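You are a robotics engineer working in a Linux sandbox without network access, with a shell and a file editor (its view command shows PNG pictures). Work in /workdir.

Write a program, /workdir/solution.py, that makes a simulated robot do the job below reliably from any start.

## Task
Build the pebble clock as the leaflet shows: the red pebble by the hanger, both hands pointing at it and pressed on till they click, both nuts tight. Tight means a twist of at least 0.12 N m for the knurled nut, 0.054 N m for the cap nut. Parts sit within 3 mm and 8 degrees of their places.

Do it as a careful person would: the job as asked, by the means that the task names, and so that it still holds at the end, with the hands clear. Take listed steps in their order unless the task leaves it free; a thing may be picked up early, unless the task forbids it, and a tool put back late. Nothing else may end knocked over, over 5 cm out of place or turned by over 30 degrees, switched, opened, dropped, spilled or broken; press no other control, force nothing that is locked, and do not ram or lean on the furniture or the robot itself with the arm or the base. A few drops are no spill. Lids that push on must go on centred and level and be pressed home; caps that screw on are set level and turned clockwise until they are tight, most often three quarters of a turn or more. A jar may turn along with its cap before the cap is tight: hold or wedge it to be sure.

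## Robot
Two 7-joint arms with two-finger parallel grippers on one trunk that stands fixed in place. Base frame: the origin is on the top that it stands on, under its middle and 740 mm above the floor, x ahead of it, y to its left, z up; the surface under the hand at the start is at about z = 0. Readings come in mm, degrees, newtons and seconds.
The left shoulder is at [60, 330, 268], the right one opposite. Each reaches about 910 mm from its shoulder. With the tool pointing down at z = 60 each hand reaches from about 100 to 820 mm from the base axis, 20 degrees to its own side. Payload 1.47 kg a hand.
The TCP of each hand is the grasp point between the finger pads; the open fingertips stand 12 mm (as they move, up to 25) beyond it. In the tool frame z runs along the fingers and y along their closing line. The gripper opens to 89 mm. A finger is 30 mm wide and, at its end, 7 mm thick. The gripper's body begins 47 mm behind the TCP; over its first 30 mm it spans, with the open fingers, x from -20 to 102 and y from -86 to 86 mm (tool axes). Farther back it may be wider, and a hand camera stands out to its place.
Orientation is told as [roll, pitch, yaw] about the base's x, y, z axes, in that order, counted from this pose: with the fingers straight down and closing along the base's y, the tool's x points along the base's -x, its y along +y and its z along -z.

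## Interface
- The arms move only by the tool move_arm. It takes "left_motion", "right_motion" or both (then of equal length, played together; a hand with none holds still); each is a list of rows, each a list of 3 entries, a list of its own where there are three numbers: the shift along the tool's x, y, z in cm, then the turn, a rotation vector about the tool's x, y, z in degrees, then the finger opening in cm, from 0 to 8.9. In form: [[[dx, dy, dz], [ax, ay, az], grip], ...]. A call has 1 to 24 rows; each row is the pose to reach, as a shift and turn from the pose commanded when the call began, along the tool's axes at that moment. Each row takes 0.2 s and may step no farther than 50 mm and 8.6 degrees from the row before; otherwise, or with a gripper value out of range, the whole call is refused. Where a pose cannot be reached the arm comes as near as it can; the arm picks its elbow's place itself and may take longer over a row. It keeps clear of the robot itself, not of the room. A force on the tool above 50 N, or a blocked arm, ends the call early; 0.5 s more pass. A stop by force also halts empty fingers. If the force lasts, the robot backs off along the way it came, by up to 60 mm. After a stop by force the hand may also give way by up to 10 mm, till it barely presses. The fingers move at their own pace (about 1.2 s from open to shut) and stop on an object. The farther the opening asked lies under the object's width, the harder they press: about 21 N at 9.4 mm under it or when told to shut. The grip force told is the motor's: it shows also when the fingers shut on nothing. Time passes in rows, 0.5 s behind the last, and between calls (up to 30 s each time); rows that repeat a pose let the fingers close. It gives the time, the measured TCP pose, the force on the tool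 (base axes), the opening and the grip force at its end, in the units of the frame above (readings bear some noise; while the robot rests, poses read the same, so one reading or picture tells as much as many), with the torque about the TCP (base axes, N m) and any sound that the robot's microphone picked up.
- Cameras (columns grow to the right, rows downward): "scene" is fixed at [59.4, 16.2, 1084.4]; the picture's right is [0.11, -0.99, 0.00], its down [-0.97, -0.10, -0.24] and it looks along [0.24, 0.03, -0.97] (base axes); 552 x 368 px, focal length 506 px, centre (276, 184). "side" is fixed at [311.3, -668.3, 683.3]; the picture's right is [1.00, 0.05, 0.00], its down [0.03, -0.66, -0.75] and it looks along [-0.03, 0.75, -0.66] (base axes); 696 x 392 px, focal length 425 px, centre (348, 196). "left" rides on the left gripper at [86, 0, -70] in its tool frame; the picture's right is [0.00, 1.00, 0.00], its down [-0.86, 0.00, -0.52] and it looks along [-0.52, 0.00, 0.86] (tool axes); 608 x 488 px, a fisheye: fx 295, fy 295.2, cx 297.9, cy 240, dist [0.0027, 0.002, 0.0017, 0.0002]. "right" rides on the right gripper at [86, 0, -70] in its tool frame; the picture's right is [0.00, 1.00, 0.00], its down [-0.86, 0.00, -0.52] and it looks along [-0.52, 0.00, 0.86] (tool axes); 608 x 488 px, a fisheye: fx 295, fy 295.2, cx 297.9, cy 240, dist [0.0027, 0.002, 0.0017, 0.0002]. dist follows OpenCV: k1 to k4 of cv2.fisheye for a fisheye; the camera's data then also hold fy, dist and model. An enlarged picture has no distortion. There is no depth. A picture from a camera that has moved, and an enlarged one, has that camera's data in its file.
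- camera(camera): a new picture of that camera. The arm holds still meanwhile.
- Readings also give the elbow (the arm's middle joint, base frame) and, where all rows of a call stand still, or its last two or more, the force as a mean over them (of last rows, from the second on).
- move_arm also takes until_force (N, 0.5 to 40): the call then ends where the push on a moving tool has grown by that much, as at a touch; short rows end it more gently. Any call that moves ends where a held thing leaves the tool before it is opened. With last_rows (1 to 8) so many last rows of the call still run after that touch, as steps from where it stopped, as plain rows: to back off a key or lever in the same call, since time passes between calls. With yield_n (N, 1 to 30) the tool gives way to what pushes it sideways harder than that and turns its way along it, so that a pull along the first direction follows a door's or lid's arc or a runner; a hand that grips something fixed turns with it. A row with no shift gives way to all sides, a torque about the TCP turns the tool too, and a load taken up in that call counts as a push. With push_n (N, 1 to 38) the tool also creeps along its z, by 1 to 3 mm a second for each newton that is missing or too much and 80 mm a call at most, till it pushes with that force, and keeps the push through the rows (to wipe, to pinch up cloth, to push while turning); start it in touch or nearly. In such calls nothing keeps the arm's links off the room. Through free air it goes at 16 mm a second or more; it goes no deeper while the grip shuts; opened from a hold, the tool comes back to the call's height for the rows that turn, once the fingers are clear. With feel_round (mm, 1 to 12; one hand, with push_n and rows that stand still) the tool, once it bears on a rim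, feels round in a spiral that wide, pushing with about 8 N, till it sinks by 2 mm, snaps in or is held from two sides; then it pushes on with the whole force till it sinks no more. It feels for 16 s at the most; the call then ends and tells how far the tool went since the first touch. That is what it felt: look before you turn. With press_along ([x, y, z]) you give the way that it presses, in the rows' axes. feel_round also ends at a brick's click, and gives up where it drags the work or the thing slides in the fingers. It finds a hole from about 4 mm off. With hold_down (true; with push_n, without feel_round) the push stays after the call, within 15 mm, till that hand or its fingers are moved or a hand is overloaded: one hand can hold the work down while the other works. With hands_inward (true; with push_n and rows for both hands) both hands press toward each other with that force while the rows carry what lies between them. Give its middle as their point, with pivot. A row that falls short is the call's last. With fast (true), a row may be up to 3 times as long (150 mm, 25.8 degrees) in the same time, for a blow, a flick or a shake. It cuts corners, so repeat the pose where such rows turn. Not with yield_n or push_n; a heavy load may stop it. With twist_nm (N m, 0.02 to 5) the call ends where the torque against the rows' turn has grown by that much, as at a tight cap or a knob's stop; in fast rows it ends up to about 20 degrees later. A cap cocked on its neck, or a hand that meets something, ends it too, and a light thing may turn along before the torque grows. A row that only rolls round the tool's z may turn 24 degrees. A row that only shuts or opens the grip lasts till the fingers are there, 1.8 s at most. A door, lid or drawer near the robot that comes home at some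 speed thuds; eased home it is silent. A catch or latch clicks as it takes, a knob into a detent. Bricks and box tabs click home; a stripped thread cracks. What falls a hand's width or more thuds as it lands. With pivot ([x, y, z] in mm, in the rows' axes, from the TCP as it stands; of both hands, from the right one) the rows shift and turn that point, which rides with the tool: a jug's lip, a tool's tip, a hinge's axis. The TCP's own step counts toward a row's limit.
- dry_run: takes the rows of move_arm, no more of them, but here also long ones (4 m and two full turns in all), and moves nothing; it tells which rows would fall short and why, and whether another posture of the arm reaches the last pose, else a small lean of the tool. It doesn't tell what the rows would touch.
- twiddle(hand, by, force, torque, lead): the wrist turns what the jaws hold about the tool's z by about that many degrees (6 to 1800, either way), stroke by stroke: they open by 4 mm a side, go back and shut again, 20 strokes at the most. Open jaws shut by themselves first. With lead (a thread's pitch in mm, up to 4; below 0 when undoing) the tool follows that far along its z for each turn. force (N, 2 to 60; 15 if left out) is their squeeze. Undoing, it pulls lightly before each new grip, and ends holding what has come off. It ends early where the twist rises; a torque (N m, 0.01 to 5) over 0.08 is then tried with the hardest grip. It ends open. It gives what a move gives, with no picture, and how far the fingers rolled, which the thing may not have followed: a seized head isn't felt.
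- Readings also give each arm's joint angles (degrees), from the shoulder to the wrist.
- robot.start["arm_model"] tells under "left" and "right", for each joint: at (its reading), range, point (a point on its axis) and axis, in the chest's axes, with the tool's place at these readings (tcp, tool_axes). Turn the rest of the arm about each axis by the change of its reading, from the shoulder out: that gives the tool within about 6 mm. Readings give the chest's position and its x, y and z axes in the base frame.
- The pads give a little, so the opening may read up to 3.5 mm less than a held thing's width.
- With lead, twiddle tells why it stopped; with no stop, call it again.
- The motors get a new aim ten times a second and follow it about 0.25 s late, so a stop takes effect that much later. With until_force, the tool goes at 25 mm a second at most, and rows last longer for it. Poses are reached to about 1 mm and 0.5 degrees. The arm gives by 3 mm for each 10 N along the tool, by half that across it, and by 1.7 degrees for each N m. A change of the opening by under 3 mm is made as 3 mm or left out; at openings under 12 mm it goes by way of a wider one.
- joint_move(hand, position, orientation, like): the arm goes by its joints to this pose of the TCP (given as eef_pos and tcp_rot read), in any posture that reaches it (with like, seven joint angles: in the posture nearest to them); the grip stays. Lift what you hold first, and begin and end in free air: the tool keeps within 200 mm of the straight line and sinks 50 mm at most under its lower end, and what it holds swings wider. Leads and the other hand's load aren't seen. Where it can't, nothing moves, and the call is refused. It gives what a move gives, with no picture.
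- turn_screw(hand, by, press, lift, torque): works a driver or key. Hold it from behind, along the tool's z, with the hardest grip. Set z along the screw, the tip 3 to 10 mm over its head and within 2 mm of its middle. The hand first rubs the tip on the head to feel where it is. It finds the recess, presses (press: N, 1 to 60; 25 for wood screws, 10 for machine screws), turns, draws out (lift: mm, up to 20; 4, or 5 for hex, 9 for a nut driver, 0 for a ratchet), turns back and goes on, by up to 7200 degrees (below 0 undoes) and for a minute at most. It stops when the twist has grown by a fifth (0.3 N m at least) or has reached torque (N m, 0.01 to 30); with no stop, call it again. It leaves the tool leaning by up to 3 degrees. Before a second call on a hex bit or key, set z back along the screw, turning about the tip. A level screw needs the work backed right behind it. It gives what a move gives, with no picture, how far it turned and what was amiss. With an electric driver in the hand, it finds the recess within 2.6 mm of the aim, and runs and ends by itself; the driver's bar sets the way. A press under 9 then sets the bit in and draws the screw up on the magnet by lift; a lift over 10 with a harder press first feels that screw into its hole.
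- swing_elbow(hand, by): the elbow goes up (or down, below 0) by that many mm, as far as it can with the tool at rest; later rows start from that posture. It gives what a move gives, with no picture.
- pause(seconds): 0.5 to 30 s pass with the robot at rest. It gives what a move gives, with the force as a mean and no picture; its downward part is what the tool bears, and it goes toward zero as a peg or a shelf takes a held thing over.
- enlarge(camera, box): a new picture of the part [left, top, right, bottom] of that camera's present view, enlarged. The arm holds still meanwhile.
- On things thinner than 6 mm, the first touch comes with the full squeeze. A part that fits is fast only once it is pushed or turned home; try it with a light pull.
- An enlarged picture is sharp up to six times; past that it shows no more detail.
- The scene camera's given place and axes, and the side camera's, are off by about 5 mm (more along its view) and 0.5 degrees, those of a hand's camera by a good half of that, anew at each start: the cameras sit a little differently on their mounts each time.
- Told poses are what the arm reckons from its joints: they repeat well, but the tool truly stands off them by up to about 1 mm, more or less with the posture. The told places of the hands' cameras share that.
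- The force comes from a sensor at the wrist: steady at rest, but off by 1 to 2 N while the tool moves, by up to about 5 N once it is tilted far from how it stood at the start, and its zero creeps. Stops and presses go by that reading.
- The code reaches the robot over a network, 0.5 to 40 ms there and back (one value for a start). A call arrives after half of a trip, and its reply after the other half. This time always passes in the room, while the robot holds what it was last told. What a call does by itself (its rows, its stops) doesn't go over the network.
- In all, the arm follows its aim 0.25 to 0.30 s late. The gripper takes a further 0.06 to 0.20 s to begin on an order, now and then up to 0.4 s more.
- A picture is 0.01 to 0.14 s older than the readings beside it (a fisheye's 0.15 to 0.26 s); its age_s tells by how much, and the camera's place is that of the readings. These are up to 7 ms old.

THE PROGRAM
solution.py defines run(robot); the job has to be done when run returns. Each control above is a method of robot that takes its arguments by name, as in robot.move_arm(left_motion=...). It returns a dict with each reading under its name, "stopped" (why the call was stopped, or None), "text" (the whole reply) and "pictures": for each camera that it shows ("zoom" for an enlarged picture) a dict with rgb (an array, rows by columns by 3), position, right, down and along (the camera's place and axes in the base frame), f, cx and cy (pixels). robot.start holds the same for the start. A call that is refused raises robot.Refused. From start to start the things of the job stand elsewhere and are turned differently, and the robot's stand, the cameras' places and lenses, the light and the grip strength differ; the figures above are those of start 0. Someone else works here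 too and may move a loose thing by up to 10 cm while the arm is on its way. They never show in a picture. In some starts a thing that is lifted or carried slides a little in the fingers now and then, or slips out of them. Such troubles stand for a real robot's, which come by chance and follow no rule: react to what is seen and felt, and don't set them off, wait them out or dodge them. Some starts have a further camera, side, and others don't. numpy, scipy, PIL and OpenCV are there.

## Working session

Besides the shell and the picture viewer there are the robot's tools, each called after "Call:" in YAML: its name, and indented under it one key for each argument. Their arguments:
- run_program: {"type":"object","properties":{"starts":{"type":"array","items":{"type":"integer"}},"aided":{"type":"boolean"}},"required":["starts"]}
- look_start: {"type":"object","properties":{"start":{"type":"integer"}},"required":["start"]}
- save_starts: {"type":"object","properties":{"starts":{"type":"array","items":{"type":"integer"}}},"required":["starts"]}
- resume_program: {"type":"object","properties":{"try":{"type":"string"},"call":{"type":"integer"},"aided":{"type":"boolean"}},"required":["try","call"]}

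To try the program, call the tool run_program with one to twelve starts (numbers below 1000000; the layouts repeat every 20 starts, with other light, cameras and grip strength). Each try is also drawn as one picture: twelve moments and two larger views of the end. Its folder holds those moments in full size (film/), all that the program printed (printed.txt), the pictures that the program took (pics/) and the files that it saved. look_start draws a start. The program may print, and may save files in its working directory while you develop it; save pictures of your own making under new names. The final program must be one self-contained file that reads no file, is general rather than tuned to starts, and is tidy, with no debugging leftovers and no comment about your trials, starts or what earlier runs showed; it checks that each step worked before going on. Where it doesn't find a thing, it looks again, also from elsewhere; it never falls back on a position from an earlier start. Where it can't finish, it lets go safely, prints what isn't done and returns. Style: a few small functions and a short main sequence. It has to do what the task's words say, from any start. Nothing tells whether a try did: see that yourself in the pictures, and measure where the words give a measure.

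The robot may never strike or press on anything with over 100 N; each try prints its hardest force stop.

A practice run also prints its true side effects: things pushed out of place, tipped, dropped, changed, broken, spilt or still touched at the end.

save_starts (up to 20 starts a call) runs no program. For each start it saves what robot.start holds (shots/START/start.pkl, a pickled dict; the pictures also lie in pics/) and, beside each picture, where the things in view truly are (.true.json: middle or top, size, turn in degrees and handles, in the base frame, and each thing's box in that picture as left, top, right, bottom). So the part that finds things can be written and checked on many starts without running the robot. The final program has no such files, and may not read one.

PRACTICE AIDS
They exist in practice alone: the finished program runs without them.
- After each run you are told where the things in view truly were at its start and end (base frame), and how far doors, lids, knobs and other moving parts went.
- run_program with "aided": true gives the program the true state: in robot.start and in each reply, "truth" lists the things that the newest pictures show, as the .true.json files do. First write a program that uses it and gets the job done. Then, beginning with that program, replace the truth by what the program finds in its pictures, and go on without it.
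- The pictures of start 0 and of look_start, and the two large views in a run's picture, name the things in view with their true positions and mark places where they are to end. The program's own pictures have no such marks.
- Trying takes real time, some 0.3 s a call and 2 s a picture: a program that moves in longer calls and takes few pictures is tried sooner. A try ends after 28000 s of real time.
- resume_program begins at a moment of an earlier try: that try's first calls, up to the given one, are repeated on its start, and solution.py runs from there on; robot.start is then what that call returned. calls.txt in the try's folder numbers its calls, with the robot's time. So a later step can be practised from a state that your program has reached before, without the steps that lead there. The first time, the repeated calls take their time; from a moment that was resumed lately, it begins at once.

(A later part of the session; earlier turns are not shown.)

View /tmp/m.png

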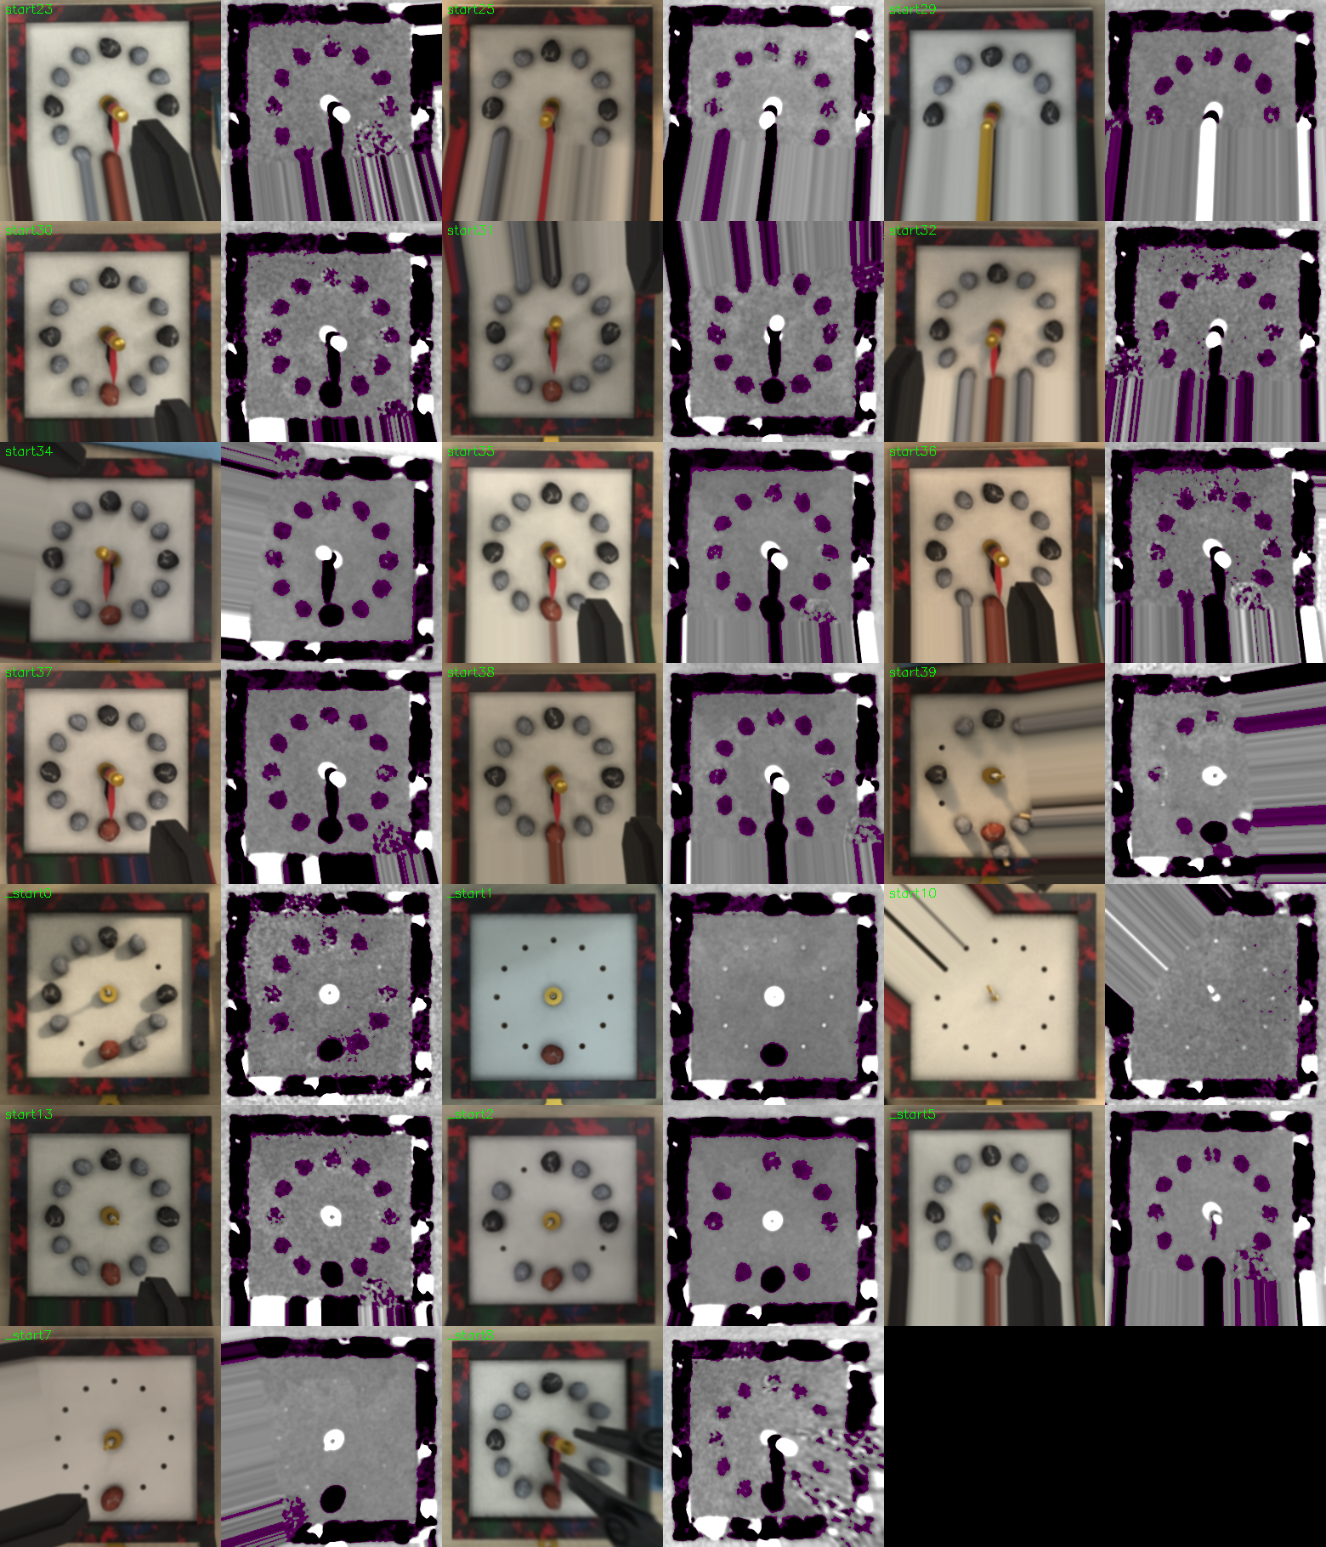

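```bash
cd /workdir && ls && wc -l src/*.py && cat src/a_base.py src/b_kit.py
```

```text
base.py
cal.py
col.py
dev.py
e1.py
e10.py
e11.py
e12.py
e13.py
e14.py
e15.py
e16.py
e17.py
e18.py
e19.py
e2.py
e20.py
e21.py
e3.py
e4.py
e5.py
e6.py
e7.py
e8.py
e9.py
ed.py
exp1.py
exp2.py
fn.sh
gs.py
lg.sh
lib.py
m1.py
m2.py
mk.sh
mont.py
off.py
p1.py
p2.py
pics
radii.pkl
runs
shape.py
shape2.py
shape_black.pkl
shape_grey.pkl
shape_red.pkl
shots
solution.py
src
src_036
src_039
src_042
st.py
start0
t1.py
t10.py
t11.py
t12.py
t13.py
t14.py
t15.py
t16.py
t17.py
t18.py
t19.py
t2.py
t20.py
t21.py
t22.py
t3.py
t30.py
t31.py
t32.py
t33.py
t34.py
t35.py
t36.py
t37.py
t4.py
t5.py
t6.py
t7.py
t8.py
t9.py
tr.py
v
x1.py
x2.py
   95 src/a_base.py
  132 src/b_kit.py
  223 src/c_see.py
  241 src/d_table.py
  247 src/e_arm.py
  189 src/f_plan.py
  457 src/g_job.py
 1584 total
"""Builds the pebble clock. Lengths are in mm, angles in degrees, all in the base frame."""
import functools
import heapq
import itertools
from types import SimpleNamespace

import cv2
import numpy as np
from scipy.linalg import block_diag
from scipy.ndimage import gaussian_filter1d
from scipy.optimize import least_squares
from scipy.spatial.transform import Rotation

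UP = np.array([0., 0., 1.])
DOWN = np.diag([-1., 1., -1.])
CAMERA = np.array([86.5, 0., -70.])     # the hand camera in the tool frame
TIP = 24.8                              # fingertips beyond the TCP at small openings
OPEN = 89.
FLOOR = 72.                             # the hands and their loads travel above this height


class Trouble(Exception):
    """A step did not go as planned; looking again and retrying may help."""


# ---------------------------------------------------------------- geometry

def unit(v):
    v = np.asarray(v, float)
    return v / np.maximum(np.linalg.norm(v, axis=-1, keepdims=True), 1e-9)


def dist(a, b):
    return np.linalg.norm(np.subtract(a, b), axis=-1)


def rot(vector):
    return cv2.Rodrigues(np.radians(np.asarray(vector, float)))[0]


def rotvec(R):
    return Rotation.from_matrix(R).as_rotvec(degrees=True)


def spin(angle):
    return rot(UP * angle)


def tool(yaw, lean=0):
    """A tool orientation; a lean above 0 lifts the camera's side."""
    return spin(yaw) @ rot([0, lean, 0]) @ DOWN


def upright(R):
    """The nearest orientation with its z axis straight up."""
    return rot(unit(np.cross(R[:, 2], UP) + [1e-7, 0, 0]) * angle(R[:, 2], UP)) @ R


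def heading(v):
    return np.degrees(np.arctan2(v[1], v[0]))


def angle(a, b):
    return np.degrees(np.arccos(np.clip((unit(a) * unit(b)).sum(-1), -1, 1)))


def wrap(a):
    return (a + 180) % 360 - 180


def grid(*axes):
    return np.array(list(itertools.product(*axes)), float)


def circle(radius, z, n=24):
    a = np.arange(n) * 2 * np.pi / n
    return np.c_[radius * np.cos(a), radius * np.sin(a), np.full(n, z)]


def cheapest(options, *stages, limit=np.inf):
    """Best-first search over (cost, option) pairs; each stage refines an option at added cost."""
    order, heap = itertools.count(), []

    def push(base, stage, pairs):
        for cost, option in pairs:
            if base + cost < limit:
                heapq.heappush(heap, (base + cost, next(order), stage, option))

    push(0, 0, options)
    while heap:
        cost, _, stage, option = heapq.heappop(heap)
        if stage == len(stages):
            return cost, option
        push(cost, stage + 1, stages[stage](*option))
    return np.inf, None

# ---------------------------------------------------------------- the kit

FACE, FRAME, INNER, OUTER, RING = 34., 42., 99., 120., 68.   # the dial's heights and half widths
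SHAFT, WALL = 66.5, 285.
FLAT = 22.5     # a hub sits firmly in the fingers at this angle to the blade, and every 45 degrees on

# The stones' radii in tenths of a mm, along a spiral of 160 directions from top to peg.
RED_STONE = """
    100 99 102 103 98 106 103 104 107 100 111 109 101 112 106 114 112 101 118 114 106 116 110
    123 117 100 124 115 118 114 105 130 119 105 123 118 128 117 101 130 116 117 118 110 137 124
    104 127 118 130 115 102 134 120 117 123 120 138 121 103 123 117 130 116 108 139 128 116 122
    124 134 116 104 124 123 129 120 119 141 125 112 118 124 130 115 111 131 132 128 120 129 134
    120 113 120 131 126 117 121 140 134 126 119 133 124 118 118 129 139 126 116 127 131 127 125
    122 136 120 116 121 135 137 127 117 126 122 121 123 127 135 121 116 120 127 126 123 120 124
    118 116 117 118 118 113 113 113 111 110 108 107 105 104 103 101 100 98 97 96 95 94"""
BLACK_STONE = """
    90 93 91 93 95 91 97 96 95 99 94 102 101 95 104 101 102 104 97 108 107 102 109 104 110 108
    102 109 110 110 111 107 113 110 111 114 111 113 111 113 112 109 115 112 113 120 111 119 114
    112 116 109 121 119 107 120 116 113 119 112 126 119 110 118 109 119 128 111 123 120 116 117
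    109 128 128 110 121 111 118 122 115 127 128 117 115 107 128 135 115 123 116 122 115 111 130
    141 121 116 108 127 126 119 124 126 127 112 108 130 143 124 119 114 124 117 114 123 136 129
    113 110 124 131 120 119 124 122 114 113 122 133 124 117 118 119 123 116 118 123 119 116 115
    117 117 114 113 114 112 110 108 107 105 104 103 101 100 98 97 96 95 94"""
GREY_STONE = """
    72 72 75 73 74 76 73 77 74 76 80 75 78 77 76 83 78 80 82 77 83 78 81 89 81 84 81 80 91 82 86
    90 83 86 79 85 99 87 85 86 86 92 83 88 97 89 85 83 90 104 88 87 90 93 88 85 92 103 90 86 88
    99 100 90 93 96 96 87 91 102 112 89 90 93 106 96 93 102 104 93 91 96 114 114 91 99 101 102
    96 99 115 116 93 98 102 112 109 98 114 112 99 103 105 123 125 96 111 112 106 110 105 126 127
    100 114 109 117 123 105 124 120 105 115 109 128 132 108 122 112 115 120 113 126 126 113 118
    111 122 121 117 118 116 114 113 111 113 112 110 108 107 105 104 103 101 100 98 97 96 95 94"""


def cylinder(radius, low, high):
    return np.vstack([circle(radius, z) for z in (low, (low + high) / 2, high)])


def pebble(radii):
    k = np.arange(160) + .5
    z, a = 1 - k / 80, k * np.pi * (3 - 5 ** .5)
    spiral = np.c_[np.sqrt(1 - z * z)[:, None] * np.c_[np.cos(a), np.sin(a)], z]
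    return [spiral * np.array(radii.split(), float)[:, None] / 10, cylinder(3, -14, -9), cylinder(3, -19, -14)]


def clock_hand(length, widest, half):
    xs = np.r_[np.linspace(6, widest, int(widest / 7))[:-1], np.linspace(widest, length, 3)]
    cuts = [grid([x], (-y, y), (-4.5, -2.8)) for x, y in zip(xs, np.interp(xs, (4, widest, length), (2.9, half, 0)))]
    return [cylinder(7.5, -4.5, 4.5)] + [np.vstack(ends) for ends in zip(cuts, cuts[1:])]


# Each part is a list of convex pieces. The first is gripped; z is up and x along the blade.
SHAPES = {
    'red pebble': pebble(RED_STONE),
    'black pebble': pebble(BLACK_STONE),
    'grey pebble': pebble(GREY_STONE),
    'hour hand': clock_hand(38.3, 23.5, 5.4),
    'minute hand': clock_hand(54.3, 34, 4.1),
    'knurled nut': [cylinder(10.1, -4.3, 4.3)],
    'cap nut': [np.vstack([cylinder(6.9, -4.6, 5), circle(6.2, 6.8), circle(3, 7.8)])],
}
PEG = -1        # the piece by which a lying pebble can be taken
COLOURS = {'red pebble': 'red', 'black pebble': 'dark', 'grey pebble': 'dark', 'hour hand': 'dark',
           'minute hand': 'red', 'knurled nut': 'brass', 'cap nut': 'brass'}

# How parts of a kind go on. seat: height of the part's origin when it is home; entry: how far above
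# that it first meets its hole or the shaft; home: how far above that it slides freely; reach: how
# far below the origin the fingers may go; slack: how far above its seat it may be let go.
PEBBLE = SimpleNamespace(seat=43., entry=10., home=6., reach=7.3, slack=5.)
FITS = {
    'knurled nut': SimpleNamespace(seat=38., entry=32.5, home=10., reach=2., slack=0, pitch=1.25, torque=.2),
    'red pebble': PEBBLE, 'black pebble': PEBBLE, 'grey pebble': PEBBLE,
    'hour hand': SimpleNamespace(seat=47.5, entry=23.5, home=3.5, reach=3.3, slack=0),
    'minute hand': SimpleNamespace(seat=57.3, entry=13.7, home=3.5, reach=3.3, slack=0),
    'cap nut': SimpleNamespace(seat=66.5, entry=4.7, home=6., reach=1.6, slack=0, pitch=.7, torque=.09),
}
MARKS = ['red pebble'] + ['grey pebble' if hour % 3 else 'black pebble' for hour in range(1, 12)]
HOLES = circle(RING, 0, 12) * [1, -1, 1]

# The leaflet's steps, each a list of seats: a kind of part and its place in the dial's frame.
STEPS = [[('knurled nut', 0., 0.)], [(kind, x, y) for kind, (x, y, _) in zip(MARKS, HOLES)],
         [('hour hand', 0., 0.)], [('minute hand', 0., 0.)], [('cap nut', 0., 0.)]]


class Part:
    def __init__(self, kind, p, R):
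        self.kind, self.p, self.R = kind, np.array(p, float), R

    def pieces(self):
        return [piece @ self.R.T + self.p for piece in SHAPES[self.kind]]

    def visible(self):
        """Its pieces that have its colour, in its own frame."""
        return SHAPES[self.kind][:1 if 'pebble' in self.kind else None]

    def points(self):
        return np.vstack(self.pieces())

    def tilt(self):
        return angle(self.R[:, 2], UP)

    def moved(self, p, R):
        """This part as seen from outside a frame at (p, R) in which it is now given."""
        return Part(self.kind, p + R @ self.p, R @ self.R)

    def within(self, p, R):
        return self.moved(-R.T @ p, R.T)


def gripper_boxes(gap):
    """Boxes (x, y and z limits in the tool frame) around the two fingers and the rest of the hand."""
    g = gap / 2
    tip = TIP - max(0, gap - 40) ** 2 / 190
    fingers = [box for s in (-1, 1) for box in (
        ((-15.5, 15.5), (s * g, s * (g + 7)), (tip - 40, tip)),
        ((-9, 9), (s * g, s * (g + 13.5)), (tip - 45, tip - 9)))]
    body = [((-14, 14), (-g - 30, g + 30), (-50, tip - 45)), ((-20, 20), (-g - 50, g + 50), (-75, -38)),
            ((-40, 40), (-52, 52), (-130, -53)), ((38, 103), (-22, 22), (-105, -60)),
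            ((-62, -30), (-28, 28), (-125, -78)), ((-50, 50), (-50, 50), (-290, -130))]
    return fingers + body


def surface(box, step):
    points = grid(*(np.linspace(a, b, int(abs(b - a) / step) + 2) for a, b in box))
    return points[(points[..., None] == np.array(box)).any((1, 2))]


@functools.cache
def gripper_points(shut, opened):
    """Points on the fingers as they move between two openings, and on the rest of the hand."""
    boxes = gripper_boxes(opened)
    fingers = np.vstack([surface(box, 5) for box in boxes[:4] + gripper_boxes(shut)[0:4:2]])
    return fingers, np.vstack([surface(box, 16) for box in boxes[4:]])
```

```bash
cd /workdir && cat src/c_see.py
```

```text
# ---------------------------------------------------------------- pictures

CORNER, SIZE = np.array([-80., -700.]), (840, 1400)    # maps have 1 mm cells: x down, y across


def disc(diameter):
    return cv2.getStructuringElement(cv2.MORPH_ELLIPSE, (int(diameter) | 1,) * 2)


def morph(mask, how, diameter):
    return cv2.morphologyEx(mask.astype(np.uint8), how, disc(diameter)) > 0


def contours(mask):
    found = cv2.findContours(mask.astype(np.uint8), cv2.RETR_EXTERNAL, cv2.CHAIN_APPROX_NONE)[0]
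    return sorted(found, key=cv2.contourArea, reverse=True)


def fill(shape, outlines):
    mask = np.zeros(shape, np.uint8)
    for points in outlines:
        hull = cv2.convexHull(np.round(np.clip(points, -3e4, 3e4) * 8).astype(np.int32))
        cv2.fillConvexPoly(mask, hull, 1, shift=3)
    return mask > 0


def cells(points):
    return (np.asarray(points)[..., :2] - CORNER)[..., ::-1]


def lookup(image, uv):
    u, v = np.moveaxis(np.rint(uv).astype(np.int32), -1, 0)
    return image[np.clip(v, 0, image.shape[0] - 1), np.clip(u, 0, image.shape[1] - 1)]


def sample(image, uv):
    return cv2.remap(image, uv.astype(np.float32), None, cv2.INTER_LINEAR, borderMode=cv2.BORDER_REPLICATE)


class View:
    """An enlarged picture of a hand camera, with that camera's calibration applied."""

    def __init__(self, picture, arm):
        self.arm = arm
        self.rgb = cv2.GaussianBlur(picture['rgb'].astype(np.float32), (0, 0), 1.)
        self.shape, self.f = self.rgb.shape[:2], picture['f']
        self.centre = np.array([picture['cx'], picture['cy']])
        u, _, v = np.linalg.svd(np.array([picture[k] for k in ('right', 'down', 'along')]).T)
        self.told = np.array(picture['position']), u @ v
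        self.hidden = self.correct(arm.mount, arm.bias).cover(arm.solids()[:7])
        self.pale = np.ones(self.shape, bool)       # where a light grey pixel need not be a stone

    def correct(self, mount, bias):
        p, A = self.told
        self.p, self.A = p + A @ mount[:3] + bias, A @ rot(mount[3:])
        return self

    def px(self, points):
        d = (np.asarray(points, float) - self.p) @ self.A
        return d[..., :2] / np.maximum(d[..., 2:], 1) * self.f + self.centre

    def ray(self, uv):
        d = (np.asarray(uv, float) - self.centre) / self.f
        return unit(np.concatenate([d, np.ones_like(d[..., :1])], -1) @ self.A.T)

    def on(self, uv, z):
        d = self.ray(uv)
        return self.p + d * ((z - self.p[2]) / d[..., 2:])

    def scale(self, point):
        return self.f / dist(self.p, point)

    def shows(self, points):
        uv = self.px(points)
        return ((uv >= 0) & (uv < self.shape[::-1])).all(-1)

    def cover(self, solids):
        """The pixels covered by these convex solids."""
        return fill(self.shape, [self.px(s) for s in solids])

    def flat(self, image, z):
        """The image as a map of the level plane at height z."""
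        corners = np.float32([[0, 0], [0, 400], [400, 400], [400, 0]])
        H = cv2.getPerspectiveTransform(corners, np.float32(cells(self.on(corners, z))))
        return cv2.warpPerspective(image.astype(np.float32), H, SIZE[::-1])

    def colour(self, name, strict=False):
        """The pixels of one material, told by their colour against the dial's white."""
        r, g, b = np.moveaxis(np.log(self.rgb / self.arm.white + .03), -1, 0)
        warm, green, light = r - b, g - (r + b) / 2, (r + g + b) / 3
        plain = (green > -.09) & (green < .13)
        blue, wood = warm < -.35, plain & (warm > .1) & (warm < .4)
        if name == 'dark':
            blend = morph(blue, cv2.MORPH_DILATE, 7) & morph(wood, cv2.MORPH_DILATE, 7)
            stone = np.where(self.pale, (warm < -.065) & (light < -.2), warm < .05)
            grey = ~blue & ~blend & (stone | ((warm < .1) & (light < -.7)))
            sunk = cv2.morphologyEx(light, cv2.MORPH_BLACKHAT, np.ones((int(30 * self.f / self.p[2]),) * 2))
            shaded = (sunk > .7) & (light < -1.2) & (warm > -.25)
            return plain & (grey | ((warm < .1) & (light < -1.65)) if strict else grey | shaded)
        return {'blue': blue, 'wood': wood,
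                'red': (green < -.09) & (warm > .15), 'brass': (green > .13) & (warm > 0)}[name]


# ---------------------------------------------------------------- fitting a part to its outlines

TURNS = np.vstack([[spin(a) for a in range(0, 360, 1)], Rotation.random(1500, random_state=0).as_matrix()])
SHIFTS = np.random.default_rng(0).normal(0, 1, (len(TURNS), 3)) * [3, 3, 5]


def outline(view, colour, near, reach):
    """The edges of the patch of this colour near a point."""
    scale, spot = view.scale(near), tuple(map(float, view.px(near)))
    mask = morph(morph(view.colour(colour) & ~view.hidden, cv2.MORPH_OPEN, .6 * scale), cv2.MORPH_CLOSE, 1.6 * scale)
    blobs = [(cv2.pointPolygonTest(c, spot, True) / scale, cv2.contourArea(c) / scale ** 2, c) for c in contours(mask)[:8]]
    blobs = sorted((b for b in blobs if b[0] > -reach and b[1] > 12), key=lambda b: -min(b[0], 0) - b[1] ** .5)
    rays = edges(view, [c for _, _, c in blobs], scale, .7)
    return rays[dist(rays @ np.r_[near, 1], 0) < 42]


def edges(view, borders, scale, search):
    """The edges found within some mm of the first border. Each is a ray, given as the plane that
    grazes the part there and the plane across that (normal and offset)."""
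    if not borders:
        return np.zeros((0, 2, 4))
    c, every = borders[0][:, 0].astype(float), max(2, int(.9 * scale))
    c, along = c[::every], unit(gaussian_filter1d(c, 1.1 * scale, 0, order=1, mode='wrap'))[::every]
    out, steps = np.c_[-along[:, 1], along[:, 0]], np.arange(-search - .2, search + .25, .1) * scale
    profile = sample(np.sqrt(view.rgb), c[:, None] + out[:, None] * steps[:, None])
    contrast = dist(profile[:, 4:], profile[:, :-4])
    c = c + out * steps[2:-2][contrast.argmax(1), None]
    beyond = c + out * scale
    good = (contrast.max(1) > .45) & ~lookup(view.hidden, beyond) & ((beyond > 0) & (beyond < view.shape[::-1])).all(1)
    grazing = unit(np.cross(view.ray(c), view.ray(c + along)))
    normals = np.stack([grazing, np.cross(grazing, view.ray(c))], 1)[good]
    return np.concatenate([normals, -normals @ view.p[:, None]], -1)


def misfit(pieces, rays, p, R):
    """For each pose and ray: the gap to the nearest piece, how far aside that touches, and its lever."""
    normals, across = (np.float32(rays[:, k, :3] @ R) for k in (0, 1))
    tops = np.stack([piece[(normals @ np.float32(piece.T)).argmax(-1)] for piece in pieces])
    gaps, aside = ((tops * n).sum(-1) + p @ rays[:, k, :3].T + rays[:, k, 3] for k, n in enumerate((normals, across)))
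    aside = np.maximum(abs(aside) - 7, 0)
    nearest = (gaps ** 2 + aside ** 2).argmin(0), *np.indices(gaps.shape[1:])
    return gaps[nearest], aside[nearest], tops[nearest] @ R.transpose(0, 2, 1)


def settle(pieces, sides, p, R, widths, firm=0):
    """Robust Gauss-Newton steps for many poses at once, and how well they then fit (0 to 1).

    sides holds the rays of each view, which may all be shifted a little. firm (6 x 6) holds the
    poses near their start."""
    rays, shifts = np.vstack(sides), block_diag(*(side[:, 0, :3] for side in sides))
    n, hold = rays[:, 0, :3], block_diag(np.zeros((6, 6)) + firm, np.eye(3 * len(sides)) * 4)
    damping, total = np.diag([.1] * 3 + [.002] * (len(hold) - 3)), np.zeros((len(p), len(hold), 1))
    fixed = [np.broadcast_to(a, (len(p), *a.shape)) for a in (n, shifts)]
    for width in widths:
        gaps, aside, levers = misfit(pieces, rays, p, R)
        gaps = gaps + total[:, 6:, 0] @ shifts.T
        agree = 1 / (1 + (gaps ** 2 + aside ** 2) / width ** 2)
        J = np.concatenate([fixed[0], np.cross(levers, n) * np.pi / 180, fixed[1]], -1)
        JW = (J * agree[..., None] ** 2).transpose(0, 2, 1)
        step = -np.linalg.solve(JW @ J + hold + damping, JW @ gaps[..., None] + hold @ total)
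        total += step
        p, R = p + step[:, :3, 0], Rotation.from_rotvec(step[:, 3:6, 0], degrees=True).as_matrix() @ R
    return p, R, agree.mean(1)


def polish(part, views, firm=0):
    """The part fitted to the edges along its own silhouettes, and how well it fits."""
    p, R = part.p, part.R
    for search in (1.6, .9):
        solids = [piece @ R.T + p for piece in part.visible()]
        sides = [edges(v, contours(v.cover(solids) & ~v.hidden), v.scale(p), search) for v in views]
        if sum(map(len, sides)) < 10:
            return part, 0
        (p,), (R,), (score,) = settle(part.visible(), sides, p[None], R[None], (.8, .5, .3, .3, .3), firm)
    part = Part(part.kind, p, R)
    return part, score * (np.median([filled(view, part) for view in views]) > .72)


def stiffness(axes, give):
    """A hold on a pose that may be off by so much along and about the axes."""
    frame = np.kron(np.eye(2), axes)
    return frame @ np.diag(.5 / np.square(give)) @ frame.T


def recognise(kind, views, sides, near):
    """Such a part posed to explain the views, and how well it fits their edges and their patches."""
    pieces, rays = Part(kind, UP, DOWN).visible(), np.vstack(sides)
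    middle = least_squares(lambda x: rays.reshape(-1, 4) @ np.r_[x, 1], near, loss='cauchy', f_scale=15).x
    p, R = middle + SHIFTS - TURNS @ np.mean([piece.mean(0) for piece in pieces], 0), TURNS
    for every, widths, keep in ((len(rays) // 70 + 1, (5, 3, 2, 1.2, .8), 120), (2, (1.5, 1, .6, .4, .3), 10), (1, (.3,) * 6, 1)):
        p, R, scores = settle(pieces, [side[::every] for side in sides], p, R, widths)
        best = np.argsort(-scores * (1 + .05 * (R[:, 2, 2] > .98)))[:keep]
        p, R = p[best], R[best]
    flip = kind == 'knurled nut' and R[0, 2, 2] < 0       # it looks the same from both sides
    part, score = polish(Part(kind, p[0], R[0] @ DOWN if flip else R[0]), views)
    if part.tilt() < (4.5 if 'hand' in kind else 14):
        part, score = polish(Part(kind, part.p, upright(part.R)), views, stiffness(np.eye(3), (9, 9, 9, .01, .01, 9)))
    return part, score, scores.max()


def follow(part, view, firm):
    """The part near its expected pose as one view shows it, and how well it fits."""
    rays = outline(view, COLOURS[part.kind], part.p, 8)
    if len(rays) < 10:
        return part, 0
    p, R, _ = settle(part.visible(), [rays], part.p[None], part.R[None], (5, 3, 2, 1.2, .8, .5, .4), firm)
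    return polish(Part(part.kind, p[0], R[0]), [view], firm)


def filled(view, part):
    """The share of the part's visible silhouette that has the part's colour."""
    inside = view.cover([piece @ part.R.T + part.p for piece in part.visible()]) & ~view.hidden
    mask = morph(view.colour(COLOURS[part.kind]), cv2.MORPH_CLOSE, 3 * view.scale(part.p))
    return (mask & inside).sum() / max(inside.sum(), 1)


def shown(part, views, default):
    return max((filled(view, part) for view in views if view.shows(part.p)), default=default)
```

```bash
cd /workdir && cat src/d_table.py
```

```text
# ---------------------------------------------------------------- the table

class Dial:
    """The dial's pose; its x axis points to the hanger."""

    def __init__(self, x, y, yaw, z=0.):
        self.p, self.yaw, self.R = np.array([x, y, z]), yaw, spin(yaw)

    def at(self, points):
        return np.asarray(points, float) @ self.R.T + self.p

    def holes(self):
        return self.at(HOLES + UP * FACE)

    def seat(self, kind, x, y):
        return self.at([x, y, FITS[kind].seat])

    def solids(self):
        """The four sides of the frame, then the hanger."""
        side = grid((INNER, OUTER), (-OUTER, OUTER), (FACE, FRAME))
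        hanger = grid((OUTER, 150), (-14, 14), (30, FRAME))
        return [self.at(side @ spin(a).T) for a in (0, 90, 180, 270)] + [self.at(hanger)]

    def body(self):
        return self.at(grid((-OUTER, OUTER), (-OUTER, OUTER), (21, FRAME)))


def find_dial(views):
    """The dial's rough pose up to quarter turns: a light square within a dark frame."""
    seen = sum(v.flat(~v.hidden, 38) for v in views)
    light = sum(v.flat(np.log(v.rgb[..., 1] + 5) * ~v.hidden, 38) for v in views) / np.maximum(seen, 1e-3)
    light = cv2.resize(np.where(seen > .5, light, np.median(light[seen > .5])), None, fx=.5, fy=.5)
    best = (0,)
    for yaw in range(0, 90, 3):
        square = [fill((181, 181), [(grid((-h, h), (-h, h), [0]) @ spin(yaw).T)[:, 1::-1] / 2 + 90])
                  for h in (84, 96, 103, 116)]
        inner, frame = square[1] & ~square[0], square[3] & ~square[2]
        match = cv2.filter2D(light, -1, inner / inner.sum() - frame / frame.sum())
        best = max(best, (match.max(), *(np.array(np.unravel_index(match.argmax(), match.shape)) * 2 + CORNER), yaw))
    if best[0] < .7:
        raise Trouble('the dial is not in view')
    return Dial(*best[1:])


def refine_dial(dial, views, reach=9):
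    """The dial's exact pose from the inner edges of its frame, or None if they are not where they should be."""
    steps, rows, shown = np.arange(-reach, reach, .25), [], np.zeros(2)
    for view, side in itertools.product(views, (0, 90, 180, 270)):
        R = dial.R @ spin(side)
        z = FRAME if (view.p - dial.p) @ R[:, 0] > INNER else FACE
        along = np.arange(-84, 85, 4.)
        scan = grid(along, INNER + steps, [z])[:, [1, 0, 2]].reshape(len(along), -1, 3) @ R.T + dial.p
        profile = sample(view.rgb[..., 1] / view.arm.white[1], view.px(scan))
        fall = -gaussian_filter1d(profile, 4, order=1)
        rough = steps[(fall / (profile + .05)).argmax(1), None]     # a shadow's edge does not fall as deep
        fall[abs(steps - rough + 1) > 2] = 0
        clear = view.shows(scan).all(1) & ~lookup(view.hidden, view.px(scan)).any(1)
        good = clear & (fall.max(1) > .012)
        shown[side // 90 % 2] += clear.sum()
        rows += [(*R[:2, 0], -np.radians(s), 1, steps[k]) for s, k in zip(along[good], fall.argmax(1)[good])]
    rows = np.array(rows).reshape(-1, 5)
    fit = least_squares(lambda x: np.r_[rows[:, :4] @ x - rows[:, 4], x * [.05, .05, .1, 1]], np.zeros(4),
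                        loss='cauchy', f_scale=.4)
    agree = abs(rows[abs(fit.fun[:-4]) < 1, :2] @ dial.R[:2, :2]).sum(0)      # across each of the dial's axes
    if (agree < .3 * shown - 3).any():
        return None
    return Dial(*(dial.p[:2] + fit.x[:2]), dial.yaw + fit.x[2])


def turn_to_hanger(dial, views):
    brass = np.max([v.flat(v.colour('brass'), 38) for v in views], 0)
    choices = [Dial(*dial.p[:2], dial.yaw + a) for a in (0, 90, 180, 270)]
    shares = [lookup(brass, cells(d.at(circle(9, 0) + [136, 0, 0]))).mean() for d in choices]
    if max(shares) < .4:
        raise Trouble('the hanger is not in view')
    return choices[np.argmax(shares)]


def find_mats(views):
    """The two blue mats with their racks, and the nuts' posts, as lists of solids."""
    seen = sum(v.flat(~v.hidden, 8) for v in views)
    blue = sum(v.flat(v.colour('blue') & ~v.hidden, 8) for v in views) / np.maximum(seen, .5) > .55
    blocks, posts = [], []
    for c in contours(morph(blue, cv2.MORPH_OPEN, 9)):
        (u, v), (a, b), turn = cv2.minAreaRect(c)
        if cv2.contourArea(c) < 18000:
            break
        p, R = np.r_[CORNER + (v, u), 0], spin((45 - turn) % 90 - 45)
        if max(a, b) < 205:
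            shapes = [grid((-h, h), (-h, h), (0, z)) for h, z in ((90, 8), (80, 20))]
        else:
            shapes = [grid((-115, 115), (-95, 95), (0, 8)), grid((10, 110), (-55, 55), (0, 20))]
            posts += [(cylinder(r, 8, z) + [-30, y, 0]) @ R.T + p
                      for y, r, z in ((22, 7, 14), (22, 3, 19), (-30, 6, 14), (-30, 3, 19))]
        blocks += [s @ R.T + p for s in shapes]
    return blocks, posts


def largest(mask, within=np.s_[:]):
    labels = cv2.connectedComponents(np.uint8(mask))[1]
    return labels == np.bincount(labels[within][mask[within]], minlength=1).argmax()


def find_walls(views, known):
    """Safe heights for unseen places and large unknown things; the one ahead is the leaflet, leaning back."""
    bare = np.max([v.flat(morph(v.colour('wood'), cv2.MORPH_OPEN, 7), 0) for v in views], 0) > .5
    bare = morph(bare, cv2.MORPH_OPEN, 7) | fill(SIZE, [cells(s) for s in known])
    walls = morph(morph(~largest(bare), cv2.MORPH_CLOSE, 9), cv2.MORPH_OPEN, 45)
    back = np.flatnonzero((~walls).sum(1) > 150)[-1] - 10
    leaflet = largest(walls & (np.arange(SIZE[0]) < back - 30)[:, None], np.s_[:, 450:-450])
    depth = np.maximum.accumulate(leaflet).cumsum(0)
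    heights = np.where(depth, 25 + 3.5 * depth, 45 + cv2.distanceTransform(np.uint8(walls), cv2.DIST_L2, 3))
    heights = np.float32(np.minimum(heights, WALL) * walls)
    heights[back:] = heights[:, :10] = heights[:, -10:] = 900       # the room's walls
    return heights


def raise_to(heights, solids):
    for solid in sorted(solids, key=lambda s: s[:, 2].max()):
        inside = fill(SIZE, [cells(solid)])
        heights[inside] = np.maximum(heights[inside], solid[:, 2].max())
    return heights


STAND = [grid((-80, 77), (-29, 29), (0, 108)), cylinder(57, 0, 70) - [8, 0, 0], cylinder(35, 0, 900) - [10, 0, 0],
         *(cylinder(r, 0, z) + [60, y, 0] for y in (-330, 330) for r, z in ((66, 20), (58, WALL)))]


class Table:
    """What is known of the things on the table."""

    def __init__(self):
        self.dial, self.blocks, self.posts = None, [], []
        self.wall_heights = np.full(SIZE, WALL, np.float32)
        self.loose, self.fitted = [], {}        # fitted: by seat, in the dial's frame

    def parts(self, but=None):
        fitted = [part.moved(self.dial.p, self.dial.R) for part in self.fitted.values()]
        return [part for part in self.loose if part is not but] + fitted

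    def open_seats(self):
        """The free seats of the first step that is not done."""
        return next(filter(None, ([seat for seat in step if seat not in self.fitted] for step in STEPS)), [])

    def lacking(self, colour):
        """The kinds of this colour of which not all parts are known."""
        wanted, known = [seat[0] for step in STEPS for seat in step], [part.kind for part in self.parts()]
        return [kind for kind in SHAPES if COLOURS[kind] == colour and known.count(kind) < wanted.count(kind)]

    def sits_on(self, part, seat):
        """Whether the part is in its hole or on the shaft, though perhaps not yet home."""
        home = self.dial.seat(*seat)
        return (part.kind == seat[0] and dist(part.p[:2], home[:2]) < 2.5 and part.tilt() < 12
                and -2.5 < part.p[2] - home[2] < FITS[part.kind].home + 1.5)

    def is_home(self, part, seat):
        return self.sits_on(part, seat) and part.p[2] < self.dial.seat(*seat)[2] + 2 and abs(self.misaim(part)) < 8

    def misaim(self, part):
        """By how much a hand has to turn to point to the hanger."""
        return wrap(self.dial.yaw - heading(part.R[:, 0])) if 'hand' in part.kind else 0

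    def faults(self):
        """What is missing or wrong."""
        missing = [seat[0] for step in STEPS for seat in step if seat not in self.fitted]
        return missing + [f'the aim of the {part.kind}' for part in self.fitted.values()
                          if 'hand' in part.kind and abs(heading(part.R[:, 0])) > 8]

    def take(self, part):
        self.loose = [other for other in self.loose if other is not part]

    def fit(self, part, seat):
        self.fitted[seat] = part.within(self.dial.p, self.dial.R)

    def forget_missing(self, views):
        """Drops the parts that these views do not show in their places."""
        self.loose = [part for part in self.loose if shown(part, views, 1) > .7]
        self.fitted = {seat: part for seat, part in self.fitted.items()
                       if 'pebble' not in part.kind or shown(part.moved(self.dial.p, self.dial.R), views, 1) > .7}

    def clutter(self, parts):
        """The solids of these parts and of the other things that can hide one or be mistaken for it."""
        if self.dial is None:
            return []
        shaft = [self.dial.at(cylinder(r, FACE, z)) for r, z in ((4.5, FRAME), (3, SHAFT))]
        return self.dial.solids() + shaft + STAND[:2] + [s for part in parts for s in part.pieces()]

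    def ground(self):
        face = [self.dial.at(grid((-INNER, INNER), (-INNER, INNER), [FACE]))] if self.dial else []
        return raise_to(np.zeros(SIZE, np.float32), self.blocks + face)

    def heights(self, but=None, more=()):
        heights = np.maximum(self.ground(), self.wall_heights)
        return raise_to(heights, self.clutter(self.parts(but)) + self.posts + STAND + list(more))

    def screen(self, view, near, colour):
        """Hides the pixels in which a part of this colour near this point cannot be told from other things."""
        parts = [part for part in self.parts() if COLOURS[part.kind] == colour or part.points()[:, 2].max() > near[2]]
        solids = [s for s in self.clutter(parts) if dist(s[:, :2], near[:2]).min() < 260]
        solids += [s for s in self.posts if dist(s.mean(0)[:2], near[:2]) > 7]
        if near[2] < FACE - 8:
            solids.append(self.dial.body())
        view.hidden = morph(view.cover(solids) | view.hidden, cv2.MORPH_DILATE, 2.4 * view.scale(near))
        return self.mark_pale(view)

    def mark_pale(self, view):
        ground = view.on(np.indices(view.shape[::-1]).T, 0)
        view.pale = view.cover([self.dial.body()]) | (lookup(self.wall_heights, cells(ground)) > 0)
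        return view

    def map(self, views):
        self.blocks, self.posts = find_mats(views)
        near_stand = grid((-80, 110), (-420, 420), [0])
        self.wall_heights = find_walls(views, self.blocks + [self.dial.body(), near_stand])
        for view in views:
            self.mark_pale(view)

    def strays(self, views):
        """Colour and rough place of the part-sized blobs that nothing known explains, best seen first."""
        ground, walls = self.ground(), morph(self.wall_heights > 0, cv2.MORPH_ERODE, 11)
        seated = [Part(seat[0], self.dial.seat(*seat), self.dial.R) for seat in self.open_seats()]
        found = [(-np.inf, COLOURS[part.kind], part.p) for part in seated if shown(part, views, 0) > .55]
        holes = [circle(4, 0) + hole for hole in self.dial.holes()]
        for view in views:
            scale = view.f / view.p[2]
            known = morph(view.cover(self.clutter(self.parts()) + holes + STAND) | view.hidden, cv2.MORPH_DILATE, 6 * scale)
            bare = view.colour('wood') | view.colour('blue') | view.cover([self.dial.body()])
            for colour in ('brass', 'red', 'dark'):
                mask = morph(view.colour(colour, strict=True) & ~known, cv2.MORPH_OPEN, 2.5 * scale)
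                for c in contours(morph(mask, cv2.MORPH_CLOSE, 3 * scale)):
                    middle, z = c[:, 0].mean(0), FACE + 8
                    for _ in range(2):
                        z = lookup(ground, cells(view.on(middle, z))) + 9
                    p, rim = view.on(middle, z), contours(morph(fill(view.shape, [c]), cv2.MORPH_DILATE, 10 * scale))[0]
                    area = cv2.contourArea(np.float32(view.on(c[:, 0], z)[:, :2]))
                    free = lookup(bare, rim).mean()
                    if 85 < area < 1700 and free > .7 and 20 < p[0] < 620 and not lookup(walls, cells(p)):
                        found.append((angle(view.p - p, UP) - min(area, 250) / 8 - 60 * free, colour, p))
        return [(colour, p) for _, colour, p in sorted(found, key=lambda f: f[0])]
```

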